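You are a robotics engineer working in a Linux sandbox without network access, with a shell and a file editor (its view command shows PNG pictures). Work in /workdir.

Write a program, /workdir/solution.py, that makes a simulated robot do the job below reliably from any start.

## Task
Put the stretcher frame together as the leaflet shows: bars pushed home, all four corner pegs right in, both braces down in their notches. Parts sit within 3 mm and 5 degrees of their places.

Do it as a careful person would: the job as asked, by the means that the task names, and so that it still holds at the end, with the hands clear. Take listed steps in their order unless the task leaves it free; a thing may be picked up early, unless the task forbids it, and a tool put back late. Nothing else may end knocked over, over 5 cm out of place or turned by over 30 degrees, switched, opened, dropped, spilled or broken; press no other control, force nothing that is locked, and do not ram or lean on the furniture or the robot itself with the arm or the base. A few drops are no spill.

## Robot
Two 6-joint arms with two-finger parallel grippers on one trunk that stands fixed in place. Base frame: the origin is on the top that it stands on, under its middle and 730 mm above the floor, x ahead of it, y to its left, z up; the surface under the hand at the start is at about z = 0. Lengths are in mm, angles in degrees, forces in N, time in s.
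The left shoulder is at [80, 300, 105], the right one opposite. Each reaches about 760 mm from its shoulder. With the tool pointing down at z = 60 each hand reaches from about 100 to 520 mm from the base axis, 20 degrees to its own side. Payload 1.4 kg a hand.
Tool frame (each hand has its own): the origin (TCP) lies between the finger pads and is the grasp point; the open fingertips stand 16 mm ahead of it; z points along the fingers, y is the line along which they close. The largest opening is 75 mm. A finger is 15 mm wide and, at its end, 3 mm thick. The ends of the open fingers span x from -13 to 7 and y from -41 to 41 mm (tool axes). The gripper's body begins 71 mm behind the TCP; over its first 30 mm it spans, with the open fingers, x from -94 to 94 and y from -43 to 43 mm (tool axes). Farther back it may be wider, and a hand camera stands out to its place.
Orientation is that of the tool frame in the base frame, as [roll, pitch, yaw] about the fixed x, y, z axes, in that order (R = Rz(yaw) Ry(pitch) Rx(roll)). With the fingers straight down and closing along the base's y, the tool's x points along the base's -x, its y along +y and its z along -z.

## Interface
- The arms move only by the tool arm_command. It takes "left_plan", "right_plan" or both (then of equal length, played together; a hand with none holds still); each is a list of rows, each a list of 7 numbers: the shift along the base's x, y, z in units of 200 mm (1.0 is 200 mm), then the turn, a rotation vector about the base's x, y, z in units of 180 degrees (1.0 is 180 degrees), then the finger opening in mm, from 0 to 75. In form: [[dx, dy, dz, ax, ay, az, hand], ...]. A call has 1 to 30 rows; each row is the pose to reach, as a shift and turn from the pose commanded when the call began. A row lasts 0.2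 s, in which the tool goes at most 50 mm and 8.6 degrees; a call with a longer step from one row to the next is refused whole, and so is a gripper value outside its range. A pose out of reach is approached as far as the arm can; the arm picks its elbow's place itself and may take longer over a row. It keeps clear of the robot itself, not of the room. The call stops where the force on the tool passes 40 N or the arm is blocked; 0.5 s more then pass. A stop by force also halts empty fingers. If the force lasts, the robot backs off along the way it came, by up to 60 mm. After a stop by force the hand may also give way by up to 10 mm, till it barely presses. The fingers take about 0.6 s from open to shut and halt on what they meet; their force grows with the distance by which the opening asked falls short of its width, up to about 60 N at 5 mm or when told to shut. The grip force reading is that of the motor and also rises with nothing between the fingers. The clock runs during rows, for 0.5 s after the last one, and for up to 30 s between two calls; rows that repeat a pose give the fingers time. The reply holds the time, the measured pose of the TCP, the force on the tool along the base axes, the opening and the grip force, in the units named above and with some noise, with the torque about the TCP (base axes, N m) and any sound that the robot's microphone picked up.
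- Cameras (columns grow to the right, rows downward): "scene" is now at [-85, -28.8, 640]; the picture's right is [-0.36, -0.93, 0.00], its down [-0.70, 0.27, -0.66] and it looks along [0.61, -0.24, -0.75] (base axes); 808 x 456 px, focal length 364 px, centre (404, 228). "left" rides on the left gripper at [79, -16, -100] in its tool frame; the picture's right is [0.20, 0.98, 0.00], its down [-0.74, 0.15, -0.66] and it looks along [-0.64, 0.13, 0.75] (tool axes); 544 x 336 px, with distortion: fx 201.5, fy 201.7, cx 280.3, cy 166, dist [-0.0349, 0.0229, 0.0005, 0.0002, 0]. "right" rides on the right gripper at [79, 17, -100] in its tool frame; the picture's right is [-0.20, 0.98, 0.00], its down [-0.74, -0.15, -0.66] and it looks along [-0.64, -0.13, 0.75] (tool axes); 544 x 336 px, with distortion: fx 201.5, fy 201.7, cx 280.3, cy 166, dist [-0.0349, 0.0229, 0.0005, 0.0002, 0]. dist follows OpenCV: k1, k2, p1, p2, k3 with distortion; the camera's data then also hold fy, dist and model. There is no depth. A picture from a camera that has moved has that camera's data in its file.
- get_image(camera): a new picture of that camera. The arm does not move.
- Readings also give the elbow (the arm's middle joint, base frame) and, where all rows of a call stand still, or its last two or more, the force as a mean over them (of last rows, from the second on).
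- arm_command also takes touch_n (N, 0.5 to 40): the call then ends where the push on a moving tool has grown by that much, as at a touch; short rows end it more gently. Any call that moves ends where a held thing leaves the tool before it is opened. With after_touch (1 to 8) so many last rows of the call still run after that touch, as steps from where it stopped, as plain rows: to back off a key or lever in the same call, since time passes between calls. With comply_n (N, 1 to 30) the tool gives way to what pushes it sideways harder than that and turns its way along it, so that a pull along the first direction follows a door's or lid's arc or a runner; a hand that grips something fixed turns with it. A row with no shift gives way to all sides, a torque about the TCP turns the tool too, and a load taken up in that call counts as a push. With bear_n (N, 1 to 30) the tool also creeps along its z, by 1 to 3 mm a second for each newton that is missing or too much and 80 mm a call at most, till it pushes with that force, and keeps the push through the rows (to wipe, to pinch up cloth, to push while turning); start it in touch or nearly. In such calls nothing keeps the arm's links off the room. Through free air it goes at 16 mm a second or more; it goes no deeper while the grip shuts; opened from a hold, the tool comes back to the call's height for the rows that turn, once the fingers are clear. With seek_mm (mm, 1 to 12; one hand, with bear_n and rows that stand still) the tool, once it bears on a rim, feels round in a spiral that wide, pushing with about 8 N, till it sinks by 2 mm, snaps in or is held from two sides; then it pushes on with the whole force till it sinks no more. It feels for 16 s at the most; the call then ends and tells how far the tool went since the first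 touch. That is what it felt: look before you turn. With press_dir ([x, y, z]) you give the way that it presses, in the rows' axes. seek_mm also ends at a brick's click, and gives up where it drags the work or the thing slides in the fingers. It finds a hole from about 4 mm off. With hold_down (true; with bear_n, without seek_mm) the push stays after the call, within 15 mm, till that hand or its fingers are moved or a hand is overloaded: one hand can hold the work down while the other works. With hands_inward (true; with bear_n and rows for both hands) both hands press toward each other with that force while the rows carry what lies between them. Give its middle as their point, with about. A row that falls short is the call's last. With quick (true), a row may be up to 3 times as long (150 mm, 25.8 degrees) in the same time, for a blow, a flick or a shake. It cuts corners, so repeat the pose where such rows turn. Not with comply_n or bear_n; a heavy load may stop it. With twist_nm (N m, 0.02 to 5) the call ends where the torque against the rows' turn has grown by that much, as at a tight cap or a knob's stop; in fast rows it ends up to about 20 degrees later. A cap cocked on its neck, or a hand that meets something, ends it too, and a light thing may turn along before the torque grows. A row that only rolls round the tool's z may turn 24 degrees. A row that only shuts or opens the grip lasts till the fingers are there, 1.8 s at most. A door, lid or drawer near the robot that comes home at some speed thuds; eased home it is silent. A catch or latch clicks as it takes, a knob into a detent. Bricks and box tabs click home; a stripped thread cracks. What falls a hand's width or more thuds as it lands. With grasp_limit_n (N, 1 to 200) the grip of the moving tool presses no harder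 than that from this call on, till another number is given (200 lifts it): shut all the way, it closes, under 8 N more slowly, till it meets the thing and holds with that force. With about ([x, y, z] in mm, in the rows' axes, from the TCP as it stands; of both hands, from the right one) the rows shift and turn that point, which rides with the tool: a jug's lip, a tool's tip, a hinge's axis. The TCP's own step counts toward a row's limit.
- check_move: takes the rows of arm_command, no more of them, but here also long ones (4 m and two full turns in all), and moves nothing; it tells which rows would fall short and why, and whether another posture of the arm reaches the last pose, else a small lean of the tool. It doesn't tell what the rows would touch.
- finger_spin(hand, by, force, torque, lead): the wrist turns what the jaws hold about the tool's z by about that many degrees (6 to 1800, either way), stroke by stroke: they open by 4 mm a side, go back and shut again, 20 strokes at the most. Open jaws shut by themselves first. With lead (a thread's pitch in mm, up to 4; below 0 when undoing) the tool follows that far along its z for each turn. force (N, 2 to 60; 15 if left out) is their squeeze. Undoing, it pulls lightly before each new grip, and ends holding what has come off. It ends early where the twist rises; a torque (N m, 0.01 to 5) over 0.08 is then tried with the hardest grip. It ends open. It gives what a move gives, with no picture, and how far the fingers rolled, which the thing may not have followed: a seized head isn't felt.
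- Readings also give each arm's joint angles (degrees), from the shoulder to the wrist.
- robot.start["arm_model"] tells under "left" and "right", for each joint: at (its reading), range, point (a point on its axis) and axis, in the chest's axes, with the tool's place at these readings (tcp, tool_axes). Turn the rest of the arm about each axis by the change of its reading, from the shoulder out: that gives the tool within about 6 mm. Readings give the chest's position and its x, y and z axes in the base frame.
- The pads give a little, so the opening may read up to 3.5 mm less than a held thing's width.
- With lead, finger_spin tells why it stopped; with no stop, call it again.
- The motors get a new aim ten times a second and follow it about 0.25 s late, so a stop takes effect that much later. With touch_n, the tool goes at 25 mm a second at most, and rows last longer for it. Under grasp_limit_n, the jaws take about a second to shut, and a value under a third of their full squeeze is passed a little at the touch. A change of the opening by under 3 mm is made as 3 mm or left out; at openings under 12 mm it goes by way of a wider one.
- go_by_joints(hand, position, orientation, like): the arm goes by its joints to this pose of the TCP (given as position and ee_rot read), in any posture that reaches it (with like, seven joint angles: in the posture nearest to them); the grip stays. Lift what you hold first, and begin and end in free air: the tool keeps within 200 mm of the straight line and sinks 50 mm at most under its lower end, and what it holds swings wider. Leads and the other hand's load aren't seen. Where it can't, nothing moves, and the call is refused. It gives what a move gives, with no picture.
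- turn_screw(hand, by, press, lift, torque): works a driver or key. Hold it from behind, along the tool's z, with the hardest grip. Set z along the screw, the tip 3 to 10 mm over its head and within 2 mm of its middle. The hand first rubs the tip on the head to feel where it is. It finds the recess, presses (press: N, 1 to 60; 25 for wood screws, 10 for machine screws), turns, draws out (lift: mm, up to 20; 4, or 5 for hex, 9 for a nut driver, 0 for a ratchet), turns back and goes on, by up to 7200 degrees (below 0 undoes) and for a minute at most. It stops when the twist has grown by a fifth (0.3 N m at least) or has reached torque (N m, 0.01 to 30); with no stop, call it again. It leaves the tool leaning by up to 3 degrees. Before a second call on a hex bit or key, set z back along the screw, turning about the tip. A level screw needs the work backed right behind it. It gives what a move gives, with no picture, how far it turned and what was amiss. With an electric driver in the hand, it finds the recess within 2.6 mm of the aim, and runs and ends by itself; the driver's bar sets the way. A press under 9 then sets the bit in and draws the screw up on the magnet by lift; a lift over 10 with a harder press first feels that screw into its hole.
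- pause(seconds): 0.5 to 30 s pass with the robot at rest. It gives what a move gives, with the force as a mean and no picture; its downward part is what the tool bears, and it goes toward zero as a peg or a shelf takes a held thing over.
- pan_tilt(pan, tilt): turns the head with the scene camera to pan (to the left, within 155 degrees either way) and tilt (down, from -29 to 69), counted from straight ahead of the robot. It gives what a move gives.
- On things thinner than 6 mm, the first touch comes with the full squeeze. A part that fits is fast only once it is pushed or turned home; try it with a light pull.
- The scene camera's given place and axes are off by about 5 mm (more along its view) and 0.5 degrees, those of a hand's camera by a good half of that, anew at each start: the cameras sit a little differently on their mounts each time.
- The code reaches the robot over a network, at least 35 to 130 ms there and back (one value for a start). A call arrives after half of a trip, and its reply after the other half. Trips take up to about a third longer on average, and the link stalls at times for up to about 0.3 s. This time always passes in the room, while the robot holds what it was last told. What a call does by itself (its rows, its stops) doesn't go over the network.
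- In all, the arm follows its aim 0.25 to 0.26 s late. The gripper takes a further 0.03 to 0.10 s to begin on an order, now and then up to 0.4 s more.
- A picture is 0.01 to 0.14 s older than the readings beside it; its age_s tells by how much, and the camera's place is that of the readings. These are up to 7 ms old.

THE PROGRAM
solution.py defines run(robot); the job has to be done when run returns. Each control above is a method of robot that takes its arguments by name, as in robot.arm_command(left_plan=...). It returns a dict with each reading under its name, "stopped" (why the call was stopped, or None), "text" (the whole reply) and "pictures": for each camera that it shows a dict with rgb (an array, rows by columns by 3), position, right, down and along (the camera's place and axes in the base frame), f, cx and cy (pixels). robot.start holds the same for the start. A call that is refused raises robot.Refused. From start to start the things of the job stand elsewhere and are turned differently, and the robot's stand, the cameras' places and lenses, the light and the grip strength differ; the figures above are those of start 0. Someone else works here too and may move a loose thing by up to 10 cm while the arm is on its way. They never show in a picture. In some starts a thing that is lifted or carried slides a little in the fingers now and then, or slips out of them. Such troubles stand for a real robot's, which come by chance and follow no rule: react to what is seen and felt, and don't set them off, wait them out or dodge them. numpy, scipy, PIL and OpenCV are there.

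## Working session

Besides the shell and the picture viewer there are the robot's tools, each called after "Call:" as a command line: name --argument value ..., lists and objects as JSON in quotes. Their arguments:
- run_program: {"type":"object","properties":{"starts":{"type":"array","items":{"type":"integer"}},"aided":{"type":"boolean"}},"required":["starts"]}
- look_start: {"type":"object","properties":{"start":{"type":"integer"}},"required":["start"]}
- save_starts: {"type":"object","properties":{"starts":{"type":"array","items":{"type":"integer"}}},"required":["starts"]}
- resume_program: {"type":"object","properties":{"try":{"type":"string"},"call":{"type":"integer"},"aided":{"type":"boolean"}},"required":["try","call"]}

Start 0 reads:
time: 0.0
left_position: [398.2, 293.2, 113.5]
left_ee_rot: [-179.2, -0.4, -179.7]
left_ft_force: [-0.8, 0.4, 0.2]
left_moment: [0.01, 0.0, 0.02]
left_opening: 75.0
left_grip_force: 0.1
left_joint angles: [0.6, 25.1, 0.0, 76.6, 78.8, 89.2, 1.0]
left_elbow: [192.0, 298.9, 344.1]
right_position: [187.7, -630.5, 115.7]
right_ee_rot: [-179.8, -0.3, 178.8]
right_ft_force: [0.2, 0.1, 0.4]
right_moment: [-0.03, 0.02, -0.01]
right_opening: 75.0
right_grip_force: 0.1
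right_joint angles: [-62.5, 22.4, 0.0, 79.8, 77.7, 90.4, -61.2]
right_elbow: [115.9, -407.1, 348.7]
chest position: [-0.1, 0.3, 105.0]
chest axes: [[1.0, 0.0, 0.0], [0.0, 1.0, 0.0], [0.0, 0.0, 1.0]]
head pan, tilt: [-21.0, 48.9]
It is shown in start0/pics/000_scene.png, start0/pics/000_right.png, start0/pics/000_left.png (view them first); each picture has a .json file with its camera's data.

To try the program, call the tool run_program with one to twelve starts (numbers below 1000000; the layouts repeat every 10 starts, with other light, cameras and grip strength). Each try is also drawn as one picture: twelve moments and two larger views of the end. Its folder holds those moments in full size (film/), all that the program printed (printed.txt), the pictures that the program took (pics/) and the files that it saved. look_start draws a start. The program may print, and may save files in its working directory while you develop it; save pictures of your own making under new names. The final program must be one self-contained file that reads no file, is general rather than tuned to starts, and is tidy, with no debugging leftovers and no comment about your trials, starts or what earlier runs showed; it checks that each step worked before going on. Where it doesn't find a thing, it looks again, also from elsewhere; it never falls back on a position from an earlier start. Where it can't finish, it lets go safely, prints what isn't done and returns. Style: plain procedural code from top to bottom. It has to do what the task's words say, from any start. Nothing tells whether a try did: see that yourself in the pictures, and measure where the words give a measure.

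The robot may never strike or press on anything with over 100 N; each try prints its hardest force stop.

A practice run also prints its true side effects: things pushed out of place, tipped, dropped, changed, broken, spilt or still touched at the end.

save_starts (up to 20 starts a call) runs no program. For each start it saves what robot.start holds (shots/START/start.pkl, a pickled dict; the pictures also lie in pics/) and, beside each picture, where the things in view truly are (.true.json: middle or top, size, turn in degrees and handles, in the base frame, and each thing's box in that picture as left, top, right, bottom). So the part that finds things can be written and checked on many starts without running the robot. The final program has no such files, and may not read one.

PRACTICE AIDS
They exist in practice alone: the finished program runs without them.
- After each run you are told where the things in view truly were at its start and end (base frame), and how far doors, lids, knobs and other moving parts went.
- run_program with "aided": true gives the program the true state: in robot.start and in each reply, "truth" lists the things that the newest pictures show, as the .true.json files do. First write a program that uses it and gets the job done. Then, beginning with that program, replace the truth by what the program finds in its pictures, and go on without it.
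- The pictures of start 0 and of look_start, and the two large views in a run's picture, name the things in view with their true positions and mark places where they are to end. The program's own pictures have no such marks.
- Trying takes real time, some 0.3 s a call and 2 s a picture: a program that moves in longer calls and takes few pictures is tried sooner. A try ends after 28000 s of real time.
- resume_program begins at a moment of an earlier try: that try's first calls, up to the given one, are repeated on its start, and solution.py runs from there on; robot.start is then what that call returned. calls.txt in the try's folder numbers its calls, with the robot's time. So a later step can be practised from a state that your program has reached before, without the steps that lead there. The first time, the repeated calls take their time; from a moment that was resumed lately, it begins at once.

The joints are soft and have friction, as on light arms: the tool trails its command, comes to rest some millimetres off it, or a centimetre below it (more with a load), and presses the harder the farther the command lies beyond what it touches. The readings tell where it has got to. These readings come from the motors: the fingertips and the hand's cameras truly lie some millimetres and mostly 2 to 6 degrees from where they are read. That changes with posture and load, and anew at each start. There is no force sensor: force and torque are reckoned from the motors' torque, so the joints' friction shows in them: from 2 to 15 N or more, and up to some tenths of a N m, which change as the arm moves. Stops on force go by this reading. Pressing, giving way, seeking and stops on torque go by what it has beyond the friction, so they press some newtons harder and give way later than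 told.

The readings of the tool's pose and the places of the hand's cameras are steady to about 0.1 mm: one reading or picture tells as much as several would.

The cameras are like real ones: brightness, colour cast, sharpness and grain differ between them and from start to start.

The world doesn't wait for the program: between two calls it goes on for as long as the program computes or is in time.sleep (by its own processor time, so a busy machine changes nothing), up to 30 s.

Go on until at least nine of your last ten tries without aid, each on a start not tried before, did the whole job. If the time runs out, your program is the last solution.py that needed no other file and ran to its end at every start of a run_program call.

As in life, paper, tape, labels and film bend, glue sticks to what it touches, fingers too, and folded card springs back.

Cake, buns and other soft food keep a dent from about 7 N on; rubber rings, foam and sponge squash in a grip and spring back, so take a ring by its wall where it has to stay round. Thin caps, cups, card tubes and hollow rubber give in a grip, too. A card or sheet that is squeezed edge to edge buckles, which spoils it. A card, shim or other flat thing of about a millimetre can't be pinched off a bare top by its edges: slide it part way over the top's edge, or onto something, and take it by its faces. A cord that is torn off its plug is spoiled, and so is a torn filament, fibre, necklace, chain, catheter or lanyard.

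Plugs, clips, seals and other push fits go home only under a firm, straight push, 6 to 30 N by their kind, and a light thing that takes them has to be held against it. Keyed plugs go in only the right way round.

```bash
cd /workdir; ls -laR . | head -50; nproc; free -g; python3 -V; python3 -c "import cv2, scipy, numpy; print(cv2.__version__, scipy.__version__, numpy.__version__)"; for f in start0/pics/*.json; do echo $f; cat $f; echo; done
```

```text
.:
total 16
drwxr-xr-x  4 agent agent 4096 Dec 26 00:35 .
drwxr-xr-x 22 root  root  4096 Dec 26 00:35 ..
drwxr-xr-x  2 agent agent 4096 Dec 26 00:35 pics
drwxr-xr-x  3 agent agent 4096 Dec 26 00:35 start0

./pics:
total 8
drwxr-xr-x 2 agent agent 4096 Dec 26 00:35 .
drwxr-xr-x 4 agent agent 4096 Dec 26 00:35 ..

./start0:
total 12
drwxr-xr-x 3 agent agent 4096 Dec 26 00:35 .
drwxr-xr-x 4 agent agent 4096 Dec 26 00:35 ..
drwxr-xr-x 2 agent agent 4096 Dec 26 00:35 pics

./start0/pics:
total 996
drwxr-xr-x 2 agent agent   4096 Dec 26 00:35 .
drwxr-xr-x 3 agent agent   4096 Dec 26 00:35 ..
-rw-r--r-- 1 agent agent    273 Jan  1  1970 000_left.json
-rw-r--r-- 1 agent agent 251168 Jan  1  1970 000_left.png
-rw-r--r-- 1 agent agent    274 Jan  1  1970 000_right.json
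-rw-r--r-- 1 agent agent 238466 Jan  1  1970 000_right.png
-rw-r--r-- 1 agent agent    195 Jan  1  1970 000_scene.json
-rw-r--r-- 1 agent agent 502975 Jan  1  1970 000_scene.png
2
               total        used        free      shared  buff/cache   available
Mem:               3           0           3           0           0           3
Swap:              0           0           0
Python 3.13.15
4.12.0 1.16.1 2.3.5
start0/pics/000_left.json
{"position": [320.3, 277.8, 214.0], "right": [-0.2097, 0.9777, -0.0117], "down": [0.7424, 0.167, 0.6488], "along": [0.6364, 0.1274, -0.7609], "f": 201.5, "cx": 280.3, "cy": 166.0, "fy": 201.7, "dist": [-0.0349, 0.0229, 0.0005, 0.0002, 0], "model": "radial", "age_s": 0.033}
start0/pics/000_right.json
{"position": [109.6, -612.5, 215.3], "right": [0.2227, 0.9748, -0.0058], "down": [0.7388, -0.165, 0.6534], "along": [0.636, -0.1498, -0.7571], "f": 201.5, "cx": 280.3, "cy": 166.0, "fy": 201.7, "dist": [-0.0349, 0.0229, 0.0005, 0.0002, 0], "model": "radial", "age_s": 0.047}
start0/pics/000_scene.json
{"position": [-85.0, -28.8, 640.0], "right": [-0.3586, -0.9335, 0.0], "down": [-0.7031, 0.2701, -0.6577], "along": [0.614, -0.2359, -0.7532], "f": 364.5, "cx": 404.0, "cy": 228.0, "age_s": 0.028}
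```

View /workdir/start0/pics/000_scene.png

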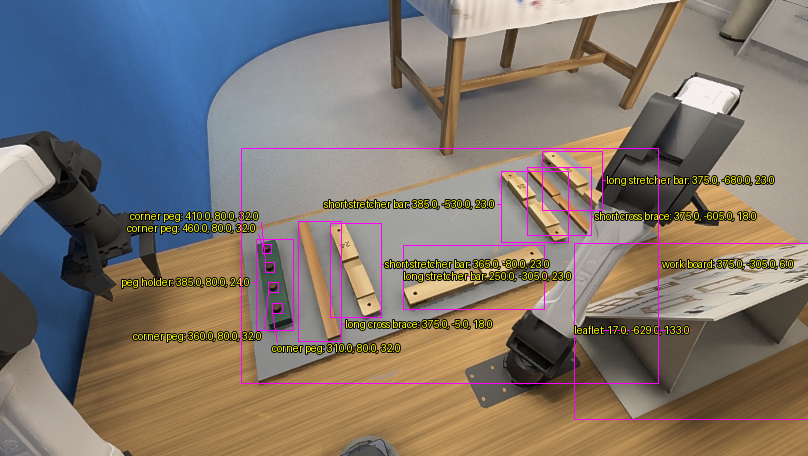

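View /workdir/start0/pics/000_right.png

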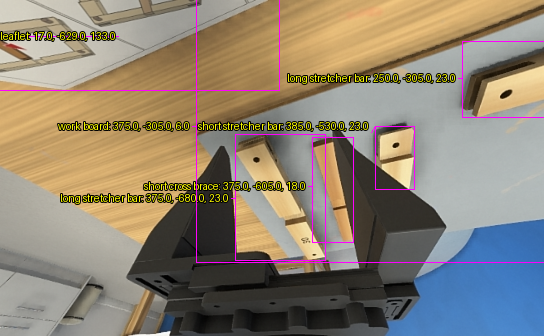

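View /workdir/start0/pics/000_left.png

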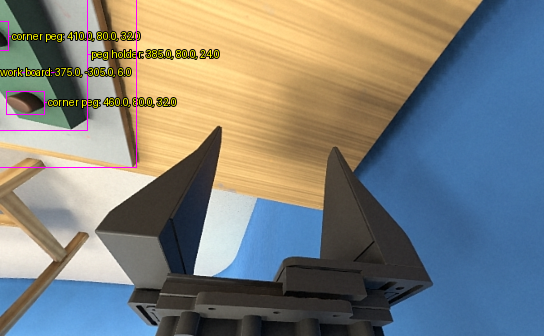

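Call:
save_starts --starts '[0,1,2,3,4,5,6,7,8,9,10,11,12,13,14,15,16,17,18,19]'

```text
shots/0: start.pkl, pics/000_scene.true.json, pics/000_right.true.json, pics/000_left.true.json
shots/1: start.pkl, pics/000_scene.true.json, pics/000_right.true.json, pics/000_left.true.json
shots/2: start.pkl, pics/000_scene.true.json, pics/000_right.true.json, pics/000_left.true.json
shots/3: start.pkl, pics/000_scene.true.json, pics/000_right.true.json, pics/000_left.true.json
shots/4: start.pkl, pics/000_scene.true.json, pics/000_right.true.json, pics/000_left.true.json
shots/5: start.pkl, pics/000_scene.true.json, pics/000_right.true.json, pics/000_left.true.json
shots/6: start.pkl, pics/000_scene.true.json, pics/000_right.true.json, pics/000_left.true.json
shots/7: start.pkl, pics/000_scene.true.json, pics/000_right.true.json, pics/000_left.true.json
shots/8: start.pkl, pics/000_scene.true.json, pics/000_right.true.json, pics/000_left.true.json
shots/9: start.pkl, pics/000_scene.true.json, pics/000_right.true.json, pics/000_left.true.json
shots/10: start.pkl, pics/000_scene.true.json, pics/000_right.true.json, pics/000_left.true.json
shots/11: start.pkl, pics/000_scene.true.json, pics/000_right.true.json, pics/000_left.true.json
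shots/12: start.pkl, pics/000_scene.true.json, pics/000_right.true.json, pics/000_left.true.json
shots/13: start.pkl, pics/000_scene.true.json, pics/000_right.true.json, pics/000_left.true.json
shots/14: start.pkl, pics/000_scene.true.json, pics/000_right.true.json, pics/000_left.true.json
shots/15: start.pkl, pics/000_scene.true.json, pics/000_right.true.json, pics/000_left.true.json
shots/16: start.pkl, pics/000_scene.true.json, pics/000_right.true.json, pics/000_left.true.json
shots/17: start.pkl, pics/000_scene.true.json, pics/000_right.true.json, pics/000_left.true.json
shots/18: start.pkl, pics/000_scene.true.json, pics/000_right.true.json, pics/000_left.true.json
shots/19: start.pkl, pics/000_scene.true.json, pics/000_right.true.json, pics/000_left.true.json
```

```bash
cd /workdir; ls shots/0 shots/0/pics; cat shots/0/pics/000_scene.true.json; echo; python3 -c "
import pickle
s=pickle.load(open('shots/0/start.pkl','rb'))
for k,v in s.items():
    if k=='pictures':
        for c,p in v.items(): print(c,{a:(b.shape if hasattr(b,'shape') else b) for a,b in p.items()})
    else: print(k,':',v)
"
```

```text
shots/0:
pics
start.pkl

shots/0/pics:
000_left.json
000_left.png
000_left.true.json
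000_right.json
000_right.png
000_right.true.json
000_scene.json
000_scene.png
000_scene.true.json
{"time_s": 0.0, "things": [{"name": "long stretcher bar", "centre": [250.0, -305.0, 23.0], "size": [300.0, 36.0, 21.0], "yaw": 90.0, "tilt": 0, "foot_top_z": [12.0, 33.0], "box": [403, 245, 544, 309]}, {"name": "long stretcher bar", "centre": [375.0, -680.0, 23.0], "size": [300.0, 36.0, 21.0], "yaw": -179.0, "tilt": 0, "foot_top_z": [12.0, 33.0], "box": [542, 151, 602, 210]}, {"name": "short stretcher bar", "centre": [385.0, -530.0, 23.0], "size": [36.0, 239.0, 21.0], "yaw": 88.0, "tilt": 0, "foot_top_z": [12.0, 33.0], "box": [501, 171, 568, 242]}, {"name": "short stretcher bar", "centre": [365.0, -80.0, 23.0], "size": [36.0, 239.0, 21.0], "yaw": 92.0, "tilt": 0, "foot_top_z": [12.0, 33.0], "box": [330, 223, 381, 317]}, {"name": "short cross brace", "centre": [375.0, -605.0, 18.0], "size": [238.0, 24.0, 11.0], "yaw": 180.0, "tilt": 0, "foot_top_z": [12.0, 23.0], "box": [527, 167, 591, 235]}, {"name": "long cross brace", "centre": [375.0, -5.0, 18.0], "size": [298.0, 24.0, 11.0], "yaw": 180.0, "tilt": 0, "foot_top_z": [12.0, 23.0], "box": [298, 221, 341, 341]}, {"name": "corner peg", "centre": [460.0, 80.0, 32.0], "size": [15.0, 15.0, 31.0], "yaw": 90.0, "tilt": 0, "foot_top_z": [16.0, 47.0], "box": [262, 244, 271, 253]}, {"name": "corner peg", "centre": [410.0, 80.0, 32.0], "size": [15.0, 15.0, 31.0], "yaw": 90.0, "tilt": 0, "foot_top_z": [16.0, 47.0], "box": [265, 262, 274, 272]}, {"name": "corner peg", "centre": [360.0, 80.0, 32.0], "size": [15.0, 15.0, 31.0], "yaw": 90.0, "tilt": 0, "foot_top_z": [16.0, 47.0], "box": [268, 282, 278, 292]}, {"name": "corner peg", "centre": [310.0, 80.0, 32.0], "size": [15.0, 15.0, 31.0], "yaw": 90.0, "tilt": 0, "foot_top_z": [16.0, 47.0],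 "box": [272, 303, 282, 313]}, {"name": "leaflet", "centre": [17.0, -629.0, 133.0], "size": [420.0, 193.0, 265.0], "yaw": 89.0, "tilt": 0, "foot_top_z": [0.0, 265.0], "box": [574, 243, 808, 419]}, {"name": "peg holder", "centre": [385.0, 80.0, 24.0], "size": [40.0, 200.0, 23.0], "yaw": 90.0, "tilt": 0, "foot_top_z": [12.0, 35.0], "box": [256, 239, 293, 330]}, {"name": "work board", "centre": [375.0, -305.0, 6.0], "size": [880.0, 350.0, 12.0], "yaw": 90.0, "tilt": 0, "foot_top_z": [0.0, 12.0], "box": [241, 148, 658, 383]}]}
stopped : None
text : time: 0.0
left_position: [398.2, 293.2, 113.5]
left_ee_rot: [-179.2, -0.4, -179.7]
left_ft_force: [-0.8, 0.4, 0.2]
left_moment: [0.01, 0.0, 0.02]
left_opening: 75.0
left_grip_force: 0.1
left_joint angles: [0.6, 25.1, 0.0, 76.6, 78.8, 89.2, 1.0]
left_elbow: [192.0, 298.9, 344.1]
right_position: [187.7, -630.5, 115.7]
right_ee_rot: [-179.8, -0.3, 178.8]
right_ft_force: [0.2, 0.1, 0.4]
right_moment: [-0.03, 0.02, -0.01]
right_opening: 75.0
right_grip_force: 0.1
right_joint angles: [-62.5, 22.4, 0.0, 79.8, 77.7, 90.4, -61.2]
right_elbow: [115.9, -407.1, 348.7]
chest position: [-0.1, 0.3, 105.0]
chest axes: [[1.0, 0.0, 0.0], [0.0, 1.0, 0.0], [0.0, 0.0, 1.0]]
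head pan, tilt: [-21.0, 48.9]
time : 0.0
left_position : [398.2, 293.2, 113.5]
left_ee_rot : [-179.2, -0.4, -179.7]
left_ft_force : [-0.8, 0.4, 0.2]
left_moment : [0.01, 0.0, 0.02]
left_opening : 75.0
left_grip_force : 0.1
left_joint angles : [0.6, 25.1, 0.0, 76.6, 78.8, 89.2, 1.0]
left_elbow : [192.0, 298.9, 344.1]
right_position : [187.7, -630.5, 115.7]
right_ee_rot : [-179.8, -0.3, 178.8]
right_ft_force : [0.2, 0.1, 0.4]
right_moment : [-0.03, 0.02, -0.01]
right_opening : 75.0
right_grip_force : 0.1
right_joint angles : [-62.5, 22.4, 0.0, 79.8, 77.7, 90.4, -61.2]
right_elbow : [115.9, -407.1, 348.7]
chest position : [-0.1, 0.3, 105.0]
chest axes : [[1.0, 0.0, 0.0], [0.0, 1.0, 0.0], [0.0, 0.0, 1.0]]
head pan, tilt : [-21.0, 48.9]
scene {'position': (3,), 'right': (3,), 'down': (3,), 'along': (3,), 'f': 364.5, 'cx': 404.0, 'cy': 228.0, 'age_s': 0.028, 'rgb': (456, 808, 3)}
right {'position': (3,), 'right': (3,), 'down': (3,), 'along': (3,), 'f': 201.5, 'cx': 280.3, 'cy': 166.0, 'fy': 201.7, 'dist': (5,), 'model': 'radial', 'age_s': 0.047, 'rgb': (336, 544, 3)}
left {'position': (3,), 'right': (3,), 'down': (3,), 'along': (3,), 'f': 201.5, 'cx': 280.3, 'cy': 166.0, 'fy': 201.7, 'dist': (5,), 'model': 'radial', 'age_s': 0.033, 'rgb': (336, 544, 3)}
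arm_model : {'left': {'at': [0.63, 25.07, 0.0, 76.57, 78.76, 89.24, 0.95], 'range': [[-148.0, 173.0], [-88.0, 118.0], [0.0, 0.0], [2.0, 175.0], [-88.0, 88.0], [2.0, 178.0], [-118.0, 118.0]], 'point': [[60.0, 300.0, -40.9], [80.0, 299.8, 0.0], [80.0, 299.8, 0.0], [191.9, 298.5, 239.2], [443.9, 295.8, 248.5], [482.9, 295.4, 174.2], [443.2, 295.3, 139.2]], 'axis': [[0.0, 0.0, -1.0], [0.0109, 0.9999, 0.0], [0.0, 0.0, 0.0], [0.0109, 0.9999, 0.0], [0.0109, 0.9999, 0.0], [0.9999, -0.0109, -0.0069], [0.007, 0.0131, 0.9999]], 'slides': [False, False, False, False, False, False, False], 'tcp': [398.2, 293.4, 8.5], 'tool_axes': [[-1.0, -0.0057, 0.0071], [-0.0058, 0.9999, -0.0131], [-0.007, -0.0131, -0.9999]]}, 'right': {'at': [-62.45, 22.41, 0.0, 79.84, 77.68, 90.37, -61.23], 'range': [[-148.0, 173.0], [-88.0, 118.0], [0.0, 0.0], [2.0, 175.0], [-88.0, 88.0], [2.0, 178.0], [-118.0, 118.0]], 'point': [[60.0, -300.0, -40.9], [69.3, -317.7, 0.0], [69.3, -317.7, 0.0], [115.8, -406.9, 244.1], [232.4, -630.5, 250.8], [250.7, -665.6, 176.8], [232.3, -630.8, 141.5]], 'axis': [[0.0, 0.0, 1.0], [0.8866, 0.4624, 0.0], [0.0, 0.0, 0.0], [0.8866, 0.4624, 0.0], [0.8866, 0.4624, 0.0], [-0.4624, 0.8866, -0.0013], [-0.0051, -0.0041, -1.0]], 'slides': [False, False, False, False, False, False, False], 'tcp': [187.6, -630.4, 10.7], 'tool_axes': [[-0.9998, 0.0214, 0.005], [0.0214, 0.9998, -0.0042], [-0.0051, -0.0041, -1.0]]}}
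```

```bash
cd /workdir; mkdir -p tmp; python3 -c "
from PIL import Image
ims=[Image.open(f'shots/{i}/pics/000_scene.png') for i in range(10)]
for n,sub in enumerate([ims[:4],ims[4:8],ims[8:]]):
    W=Image.new('RGB',(1616,912))
    for i,im in enumerate(sub): W.paste(im,((i%2)*808,(i//2)*456))
    W.save(f'tmp/m{n}.png')
"
```

```text
(no output)
```

View /workdir/tmp/m0.png

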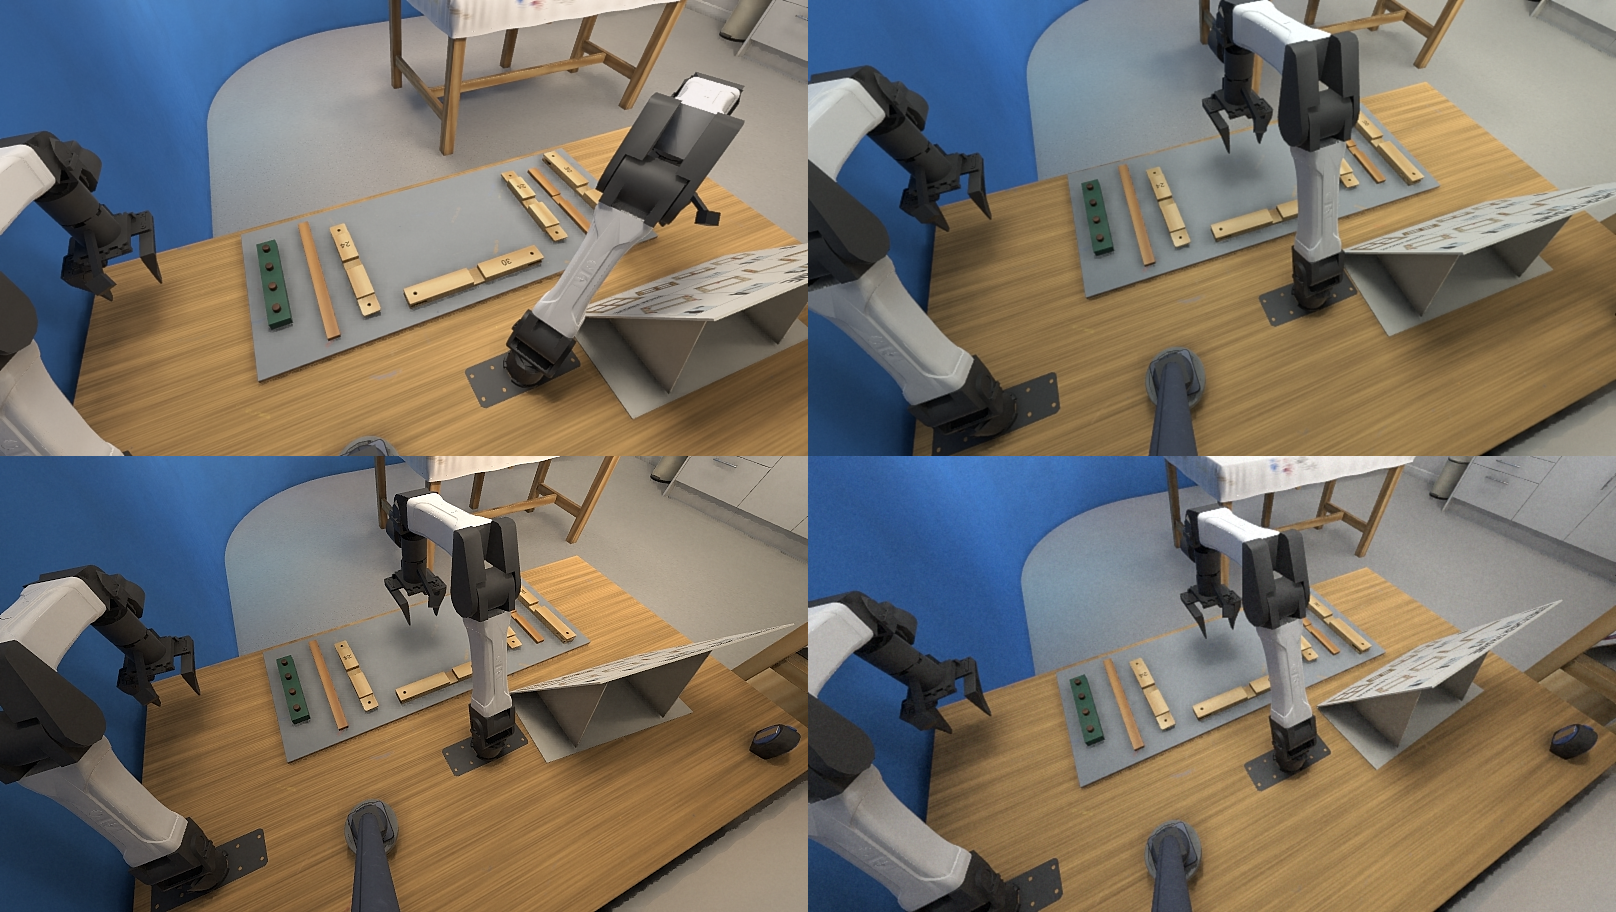

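View /workdir/tmp/m1.png

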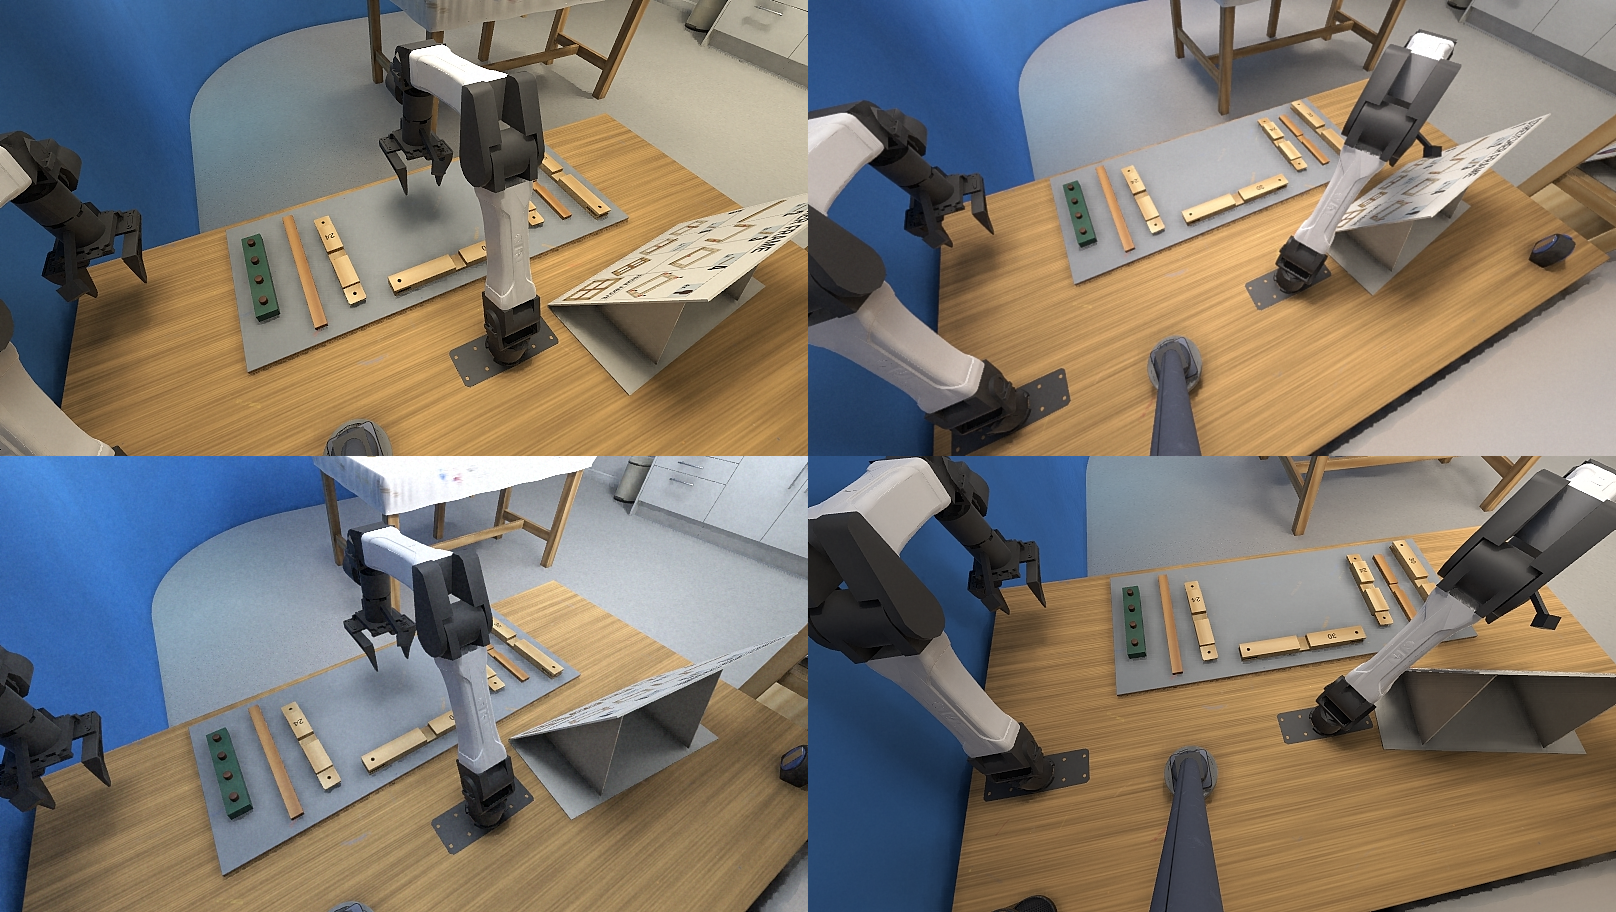

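View /workdir/tmp/m2.png

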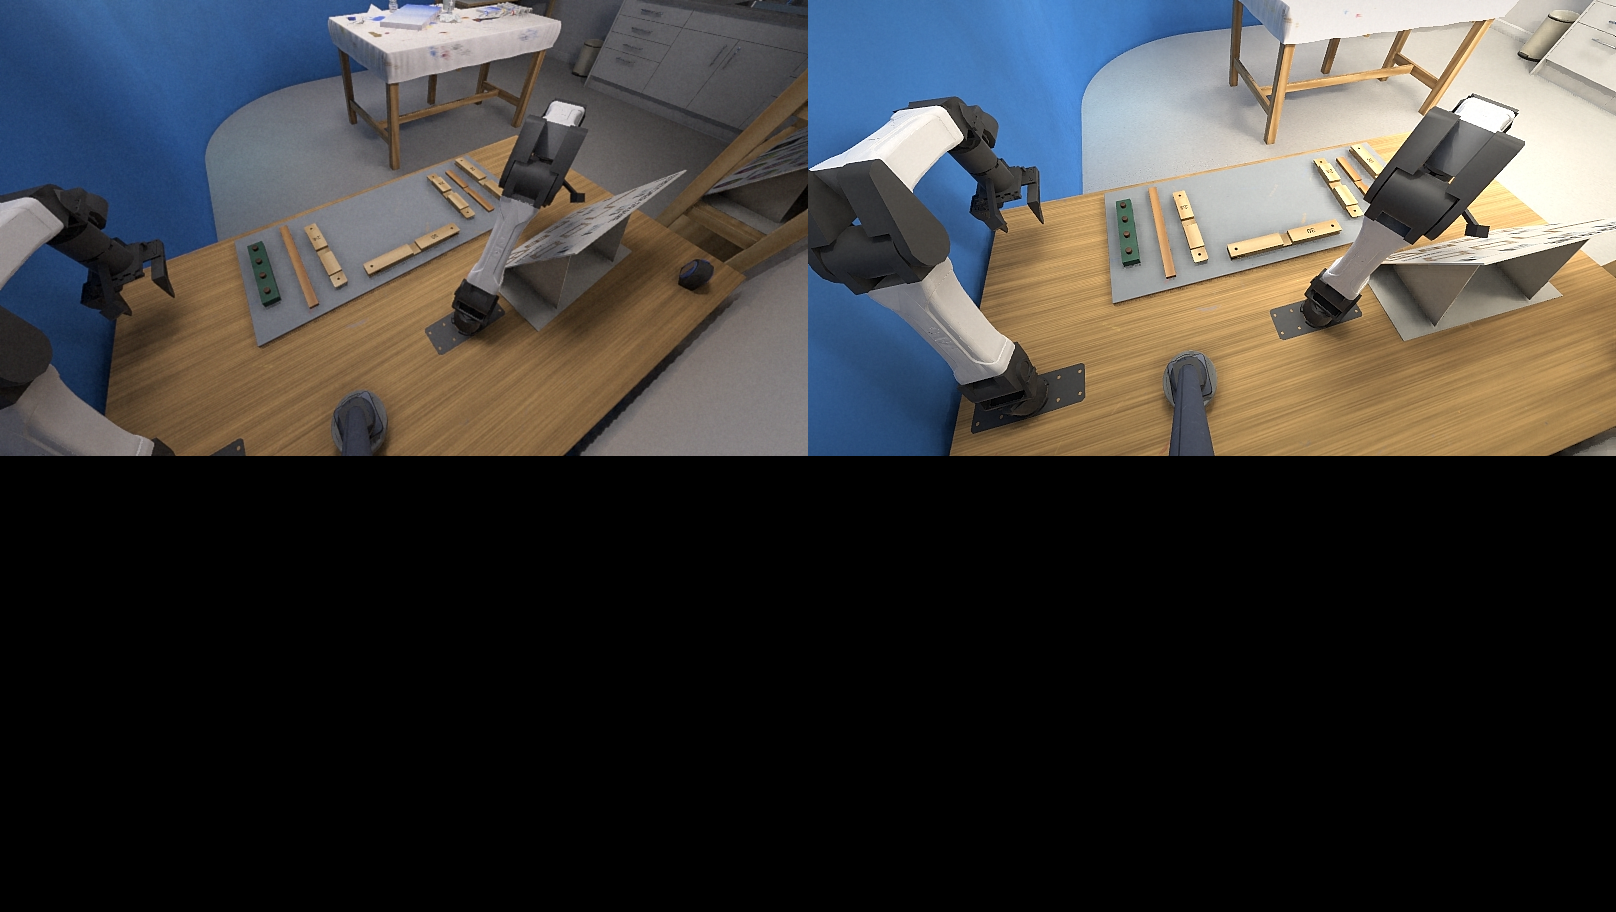

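```bash
cd /workdir; python3 -c "
import json,pickle
for i in range(20):
    t=json.load(open(f'shots/{i}/pics/000_scene.true.json'))
    s=pickle.load(open(f'shots/{i}/start.pkl','rb'))
    p=s['pictures']
    print('--',i,s['right_position'],s['right_ee_rot'],s['left_position'],s['head pan, tilt'],p['scene']['position'],p['scene']['f'],p['scene']['rgb'].shape,p['right']['f'],p['right']['rgb'].shape,s['chest position'])
    print('   ',' | '.join(f\"{x['name'][:12]} {x['centre'][0]:.0f},{x['centre'][1]:.0f} y{x['yaw']:.0f}\" for x in t['things']))
"
```

```text
-- 0 [187.7, -630.5, 115.7] [-179.8, -0.3, 178.8] [398.2, 293.2, 113.5] [-21.0, 48.9] [-85.  -28.8 640. ] 364.5 (456, 808, 3) 201.5 (336, 544, 3) [-0.1, 0.3, 105.0]
    long stretch 250,-305 y90 | long stretch 375,-680 y-179 | short stretc 385,-530 y88 | short stretc 365,-80 y92 | short cross  375,-605 y180 | long cross b 375,-5 y180 | corner peg 460,80 y90 | corner peg 410,80 y90 | corner peg 360,80 y90 | corner peg 310,80 y90 | leaflet 17,-629 y89 | peg holder 385,80 y90 | work board 375,-305 y90
-- 1 [398.5, -293.6, 124.3] [179.3, -0.4, 179.5] [399.0, 293.8, 117.0] [-20.8, 56.9] [-92.7 -25.6 629.3] 322.1 (456, 808, 3) 201.5 (336, 544, 3) [-0.0, -0.1, 104.9]
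    long stretch 251,-314 y89 | long stretch 369,-691 y180 | short stretc 382,-542 y87 | short stretc 371,-91 y91 | short cross  371,-616 y179 | long cross b 382,-16 y179 | corner peg 469,67 y89 | corner peg 419,68 y89 | corner peg 369,69 y89 | corner peg 319,70 y89 | work board 376,-316 y89 | peg holder 394,68 y89
-- 2 [398.4, -294.1, 122.0] [179.3, -1.0, 179.6] [398.1, 293.3, 113.1] [-23.8, 55.9] [-93.  -29.6 630.6] 288.2 (456, 808, 3) 201.5 (336, 544, 3) [-0.1, -0.0, 105.2]
    long stretch 254,-312 y90 | long stretch 382,-686 y-179 | short stretc 391,-536 y88 | short stretc 368,-86 y92 | short cross  381,-611 y-180 | long cross b 377,-11 y-180 | corner peg 462,75 y90 | corner peg 412,75 y90 | corner peg 362,74 y90 | corner peg 312,74 y90 | work board 379,-311 y90 | peg holder 387,74 y90
-- 3 [399.1, -294.0, 121.0] [179.3, -1.0, 179.6] [398.1, 293.4, 109.0] [-26.2, 52.9] [-91.5 -33.8 634.4] 286.0 (456, 808, 3) 201.5 (336, 544, 3) [-0.1, -0.1, 104.9]
    long stretch 250,-305 y90 | long stretch 375,-680 y-179 | short stretc 385,-530 y88 | short stretc 365,-80 y92 | short cross  375,-605 y180 | long cross b 375,-5 y180 | corner peg 460,80 y90 | corner peg 410,80 y90 | corner peg 360,80 y90 | corner peg 310,80 y90 | work board 375,-305 y90 | peg holder 385,80 y90
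-- 4 [399.0, -293.3, 121.1] [179.2, -0.9, 179.7] [398.2, 292.5, 112.7] [-23.9, 49.9] [-87.4 -32.2 638.6] 354.3 (456, 808, 3) 201.5 (336, 544, 3) [-0.0, -0.1, 105.1]
    long stretch 250,-305 y90 | long stretch 375,-680 y-179 | short stretc 385,-530 y88 | short stretc 365,-80 y92 | short cross  375,-605 y180 | long cross b 375,-5 y180 | corner peg 460,80 y90 | corner peg 410,80 y90 | corner peg 360,80 y90 | corner peg 310,80 y90 | work board 375,-305 y90 | peg holder 385,80 y90
-- 5 [186.2, -628.6, 117.5] [179.9, -0.7, 178.9] [397.3, 294.3, 113.4] [-25.6, 57.7] [-95.8 -30.7 628.2] 287.8 (456, 808, 3) 201.5 (336, 544, 3) [0.0, 0.2, 104.8]
    long stretch 306,-292 y90 | long stretch 433,-666 y-179 | short stretc 442,-516 y88 | short stretc 419,-66 y92 | short cross  433,-591 y-180 | long cross b 428,9 y-180 | corner peg 513,94 y90 | corner peg 463,94 y90 | corner peg 413,93 y90 | corner peg 363,93 y90 | leaflet 83,-636 y101 | peg holder 438,94 y90 | work board 431,-291 y90 | tape measure -145,-885 y-70
-- 6 [398.9, -294.4, 121.6] [179.4, -1.0, 179.4] [398.1, 294.3, 111.5] [-31.0, 47.0] [-89.7 -42.2 642.6] 344.3 (456, 808, 3) 201.5 (336, 544, 3) [-0.0, 0.1, 105.0]
    long stretch 249,-296 y91 | long stretch 380,-669 y-178 | short stretc 387,-519 y89 | short stretc 360,-69 y93 | short cross  379,-594 y-179 | long cross b 369,6 y-179 | corner peg 452,93 y91 | corner peg 402,92 y91 | corner peg 352,91 y91 | corner peg 302,90 y91 | work board 374,-294 y91 | peg holder 377,91 y91
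-- 7 [187.1, -630.3, 116.1] [-179.8, -0.5, 178.9] [394.9, 293.2, 113.9] [-10.6, 64.2] [-97.8 -11.7 620.7] 299.5 (456, 808, 3) 201.5 (336, 544, 3) [-0.0, -0.1, 104.9]
    long stretch 247,-304 y90 | long stretch 372,-679 y-179 | short stretc 382,-529 y88 | short stretc 363,-79 y92 | short cross  372,-604 y180 | long cross b 373,-4 y180 | corner peg 458,80 y90 | corner peg 408,81 y90 | corner peg 358,81 y90 | corner peg 308,81 y90 | leaflet 29,-624 y78 | peg holder 383,81 y90 | work board 372,-304 y90
-- 8 [187.6, -629.5, 117.5] [-179.9, -0.4, 179.0] [397.3, 294.1, 114.0] [-29.4, 48.4] [-89.7 -39.8 640.6] 272.1 (456, 808, 3) 201.5 (336, 544, 3) [-0.0, 0.0, 105.1]
    long stretch 296,-297 y90 | long stretch 424,-671 y-179 | short stretc 433,-521 y88 | short stretc 410,-71 y92 | short cross  424,-596 y-180 | long cross b 419,4 y-180 | corner peg 503,89 y90 | corner peg 453,89 y90 | corner peg 403,89 y90 | corner peg 353,88 y90 | leaflet 65,-634 y94 | peg holder 428,89 y90 | work board 421,-296 y90 | tape measure -145,-885 y-70
-- 9 [158.0, -539.4, 123.9] [179.8, -0.7, 179.2] [397.9, 293.6, 116.7] [-15.7, 53.7] [-87.2 -20.4 633.4] 285.1 (456, 808, 3) 201.5 (336, 544, 3) [0.1, -0.0, 104.9]
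    long stretch 250,-305 y90 | long stretch 375,-680 y-179 | short stretc 385,-530 y88 | short stretc 365,-80 y92 | short cross  375,-605 y180 | long cross b 375,-5 y180 | corner peg 460,80 y90 | corner peg 410,80 y90 | corner peg 360,80 y90 | corner peg 310,80 y90 | leaflet 45,-662 y88 | peg holder 385,80 y90 | work board 375,-305 y90
-- 10 [187.4, -630.3, 115.9] [-179.8, -0.3, 178.8] [397.9, 293.2, 113.5] [-35.6, 58.1] [-102.6  -41.2  627.8] 333.2 (456, 808, 3) 201.5 (336, 544, 3) [-0.0, 0.1, 104.9]
    long stretch 250,-305 y90 | long stretch 375,-680 y-179 | short stretc 385,-530 y88 | short stretc 365,-80 y92 | short cross  375,-605 y180 | long cross b 375,-5 y180 | corner peg 460,80 y90 | corner peg 410,80 y90 | corner peg 360,80 y90 | corner peg 310,80 y90 | leaflet 17,-629 y89 | peg holder 385,80 y90 | work board 375,-305 y90
-- 11 [398.5, -293.3, 124.2] [179.3, -0.4, 179.6] [398.7, 293.6, 116.9] [-38.2, 48.0] [-96.2 -50.2 641.2] 356.2 (456, 808, 3) 201.5 (336, 544, 3) [-0.1, -0.1, 105.0]
    long stretch 251,-314 y89 | long stretch 369,-691 y180 | short stretc 382,-542 y87 | short stretc 371,-91 y91 | short cross  371,-616 y179 | long cross b 382,-16 y179 | corner peg 469,67 y89 | corner peg 419,68 y89 | corner peg 369,69 y89 | corner peg 319,70 y89 | work board 376,-316 y89 | peg holder 394,68 y89
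-- 12 [398.6, -293.9, 122.1] [179.3, -1.0, 179.6] [397.8, 293.5, 113.1] [-31.2, 58.5] [-100.   -36.4  627.3] 307.9 (456, 808, 3) 201.5 (336, 544, 3) [0.2, -0.0, 105.1]
    long stretch 254,-312 y90 | long stretch 382,-686 y-179 | short stretc 391,-536 y88 | short stretc 368,-86 y92 | short cross  381,-611 y-180 | long cross b 377,-11 y-180 | corner peg 462,75 y90 | corner peg 412,75 y90 | corner peg 362,74 y90 | corner peg 312,74 y90 | work board 379,-311 y90 | peg holder 387,74 y90
-- 13 [399.4, -294.0, 120.9] [179.3, -1.0, 179.6] [398.1, 293.5, 108.9] [-25.4, 59.3] [-97.5 -29.7 626.3] 373.2 (456, 808, 3) 201.5 (336, 544, 3) [-0.0, -0.1, 105.0]
    long stretch 250,-305 y90 | long stretch 375,-680 y-179 | short stretc 385,-530 y88 | short stretc 365,-80 y92 | short cross  375,-605 y180 | long cross b 375,-5 y180 | corner peg 460,80 y90 | corner peg 410,80 y90 | corner peg 360,80 y90 | corner peg 310,80 y90 | work board 375,-305 y90 | peg holder 385,80 y90
-- 14 [398.9, -293.2, 121.1] [179.2, -0.9, 179.7] [397.9, 292.6, 112.6] [-24.7, 57.4] [-95.2 -29.9 628.6] 354.7 (456, 808, 3) 201.5 (336, 544, 3) [0.1, -0.1, 105.0]
    long stretch 250,-305 y90 | long stretch 375,-680 y-179 | short stretc 385,-530 y88 | short stretc 365,-80 y92 | short cross  375,-605 y180 | long cross b 375,-5 y180 | corner peg 460,80 y90 | corner peg 410,80 y90 | corner peg 360,80 y90 | corner peg 310,80 y90 | work board 375,-305 y90 | peg holder 385,80 y90
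-- 15 [186.3, -628.4, 117.4] [179.9, -0.7, 178.9] [397.5, 294.5, 113.4] [-13.6, 53.8] [-86.7 -17.7 633.3] 309.8 (456, 808, 3) 201.5 (336, 544, 3) [0.0, -0.1, 105.2]
    long stretch 306,-292 y90 | long stretch 433,-666 y-179 | short stretc 442,-516 y88 | short stretc 419,-66 y92 | short cross  433,-591 y-180 | long cross b 428,9 y-180 | corner peg 513,94 y90 | corner peg 463,94 y90 | corner peg 413,93 y90 | corner peg 363,93 y90 | leaflet 83,-636 y101 | peg holder 438,94 y90 | work board 431,-291 y90
-- 16 [399.0, -294.5, 121.7] [179.4, -1.0, 179.4] [398.3, 294.1, 111.5] [-22.9, 60.0] [-97.  -26.6 625.5] 370.8 (456, 808, 3) 201.5 (336, 544, 3) [0.0, -0.2, 105.0]
    long stretch 249,-296 y91 | long stretch 380,-669 y-178 | short stretc 387,-519 y89 | short stretc 360,-69 y93 | short cross  379,-594 y-179 | long cross b 369,6 y-179 | corner peg 452,93 y91 | corner peg 402,92 y91 | corner peg 352,91 y91 | corner peg 302,90 y91 | work board 374,-294 y91 | peg holder 377,91 y91
-- 17 [187.3, -630.5, 116.3] [-179.8, -0.5, 178.9] [395.3, 293.2, 114.1] [-23.5, 59.3] [-96.5 -27.6 626.3] 306.7 (456, 808, 3) 201.5 (336, 544, 3) [-0.0, -0.1, 105.0]
    long stretch 247,-304 y90 | long stretch 372,-679 y-179 | short stretc 382,-529 y88 | short stretc 363,-79 y92 | short cross  372,-604 y180 | long cross b 373,-4 y180 | corner peg 458,80 y90 | corner peg 408,81 y90 | corner peg 358,81 y90 | corner peg 308,81 y90 | leaflet 29,-624 y78 | peg holder 383,81 y90 | work board 372,-304 y90
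-- 18 [187.5, -629.5, 117.4] [-179.9, -0.4, 179.0] [397.0, 294.1, 113.9] [-24.5, 56.7] [-94.2 -29.9 629.6] 354.0 (456, 808, 3) 201.5 (336, 544, 3) [0.1, -0.1, 104.9]
    long stretch 296,-297 y90 | long stretch 424,-671 y-179 | short stretc 433,-521 y88 | short stretc 410,-71 y92 | short cross  424,-596 y-180 | long cross b 419,4 y-180 | corner peg 503,89 y90 | corner peg 453,89 y90 | corner peg 403,89 y90 | corner peg 353,88 y90 | leaflet 65,-634 y94 | peg holder 428,89 y90 | work board 421,-296 y90 | tape measure -145,-885 y-70
-- 19 [158.1, -539.2, 123.9] [179.8, -0.7, 179.2] [398.5, 293.6, 117.0] [-36.7, 59.3] [-104.5  -41.4  626.3] 313.9 (456, 808, 3) 201.5 (336, 544, 3) [-0.2, 0.1, 105.1]
    long stretch 250,-305 y90 | long stretch 375,-680 y-179 | short stretc 385,-530 y88 | short stretc 365,-80 y92 | short cross  375,-605 y180 | long cross b 375,-5 y180 | corner peg 460,80 y90 | corner peg 410,80 y90 | corner peg 360,80 y90 | corner peg 310,80 y90 | leaflet 45,-662 y88 | peg holder 385,80 y90 | work board 375,-305 y90
```

Call:
look_start --start 4

```text
time: 0.0
left_position: [398.2, 292.5, 112.7]
left_ee_rot: [-179.0, -0.5, -179.5]
left_ft_force: [0.2, -0.2, 0.1]
left_moment: [-0.02, 0.02, 0.06]
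left_opening: 74.9
left_grip_force: 0.1
left_joint angles: [0.6, 25.1, 0.0, 76.7, 78.6, 89.0, 1.1]
left_elbow: [192.0, 298.1, 343.9]
right_position: [399.0, -293.3, 121.1]
right_ee_rot: [179.2, -0.9, 179.7]
right_ft_force: [0.3, 1.3, 0.6]
right_moment: [0.03, -0.03, 0.01]
right_opening: 74.9
right_grip_force: 0.2
right_joint angles: [0.6, 25.9, 0.0, 73.7, 81.3, 89.2, 1.0]
right_elbow: [195.1, -297.9, 343.1]
chest position: [-0.0, -0.1, 105.1]
chest axes: [[1.0, 0.0, 0.0], [0.0, 1.0, 0.0], [0.0, 0.0, 1.0]]
head pan, tilt: [-23.9, 49.9]
pictures: runs/002_start4/pics/000_scene.png, runs/002_start4/pics/000_right.png, runs/002_start4/pics/000_left.png
```

View /workdir/runs/002_start4/pics/000_scene.png

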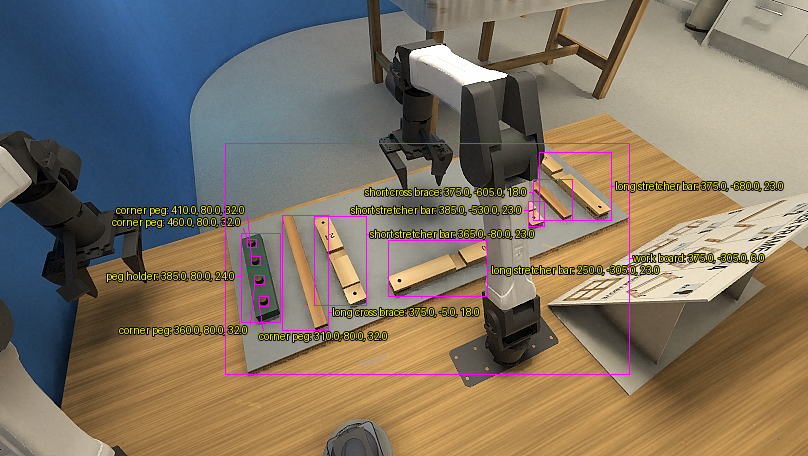

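```bash
cd /workdir; python3 -c "
from PIL import Image
W=Image.new('RGB',(544*3,336*3))
for n,i in enumerate([1,2,3,4,5,6,7,8,9]): W.paste(Image.open(f'shots/{i}/pics/000_right.png'),((n%3)*544,(n//3)*336))
W.save('tmp/m0.png')
"; cat shots/1/pics/000_right.true.json
```

```text
{"time_s": 0.0, "things": [{"name": "long stretcher bar", "centre": [251.0, -314.0, 23.0], "size": [300.0, 36.0, 21.0], "yaw": 89.0, "tilt": 0, "foot_top_z": [12.0, 33.0]}, {"name": "long stretcher bar", "centre": [369.0, -691.0, 23.0], "size": [300.0, 36.0, 21.0], "yaw": 180.0, "tilt": 0, "foot_top_z": [12.0, 33.0], "box": [-10, 147, 66, 214]}, {"name": "short stretcher bar", "centre": [382.0, -542.0, 23.0], "size": [36.0, 239.0, 21.0], "yaw": 87.0, "tilt": 0, "foot_top_z": [12.0, 33.0], "box": [-20, 5, 135, 193]}, {"name": "short stretcher bar", "centre": [371.0, -91.0, 23.0], "size": [36.0, 239.0, 21.0], "yaw": 91.0, "tilt": 0, "foot_top_z": [12.0, 33.0], "box": [441, -20, 585, 149]}, {"name": "short cross brace", "centre": [371.0, -616.0, 18.0], "size": [238.0, 24.0, 11.0], "yaw": 179.0, "tilt": 0, "foot_top_z": [12.0, 23.0], "box": [-11, 96, 89, 191]}, {"name": "long cross brace", "centre": [382.0, -16.0, 18.0], "size": [298.0, 24.0, 11.0], "yaw": 179.0, "tilt": 0, "foot_top_z": [12.0, 23.0], "box": [487, 43, 576, 166]}, {"name": "corner peg", "centre": [469.0, 67.0, 32.0], "size": [15.0, 15.0, 31.0], "yaw": 89.0, "tilt": 0, "foot_top_z": [16.0, 47.0]}, {"name": "corner peg", "centre": [419.0, 68.0, 32.0], "size": [15.0, 15.0, 31.0], "yaw": 89.0, "tilt": 0, "foot_top_z": [16.0, 47.0]}, {"name": "corner peg", "centre": [369.0, 69.0, 32.0], "size": [15.0, 15.0, 31.0], "yaw": 89.0, "tilt": 0, "foot_top_z": [16.0, 47.0]}, {"name": "corner peg", "centre": [319.0, 70.0, 32.0], "size": [15.0, 15.0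, 31.0], "yaw": 89.0, "tilt": 0, "foot_top_z": [16.0, 47.0]}, {"name": "work board", "centre": [376.0, -316.0, 6.0], "size": [880.0, 350.0, 12.0], "yaw": 89.0, "tilt": 0, "foot_top_z": [0.0, 12.0], "box": [-24, -20, 585, 216]}, {"name": "peg holder", "centre": [394.0, 68.0, 24.0], "size": [40.0, 200.0, 23.0], "yaw": 89.0, "tilt": 0, "foot_top_z": [12.0, 35.0]}]}
```

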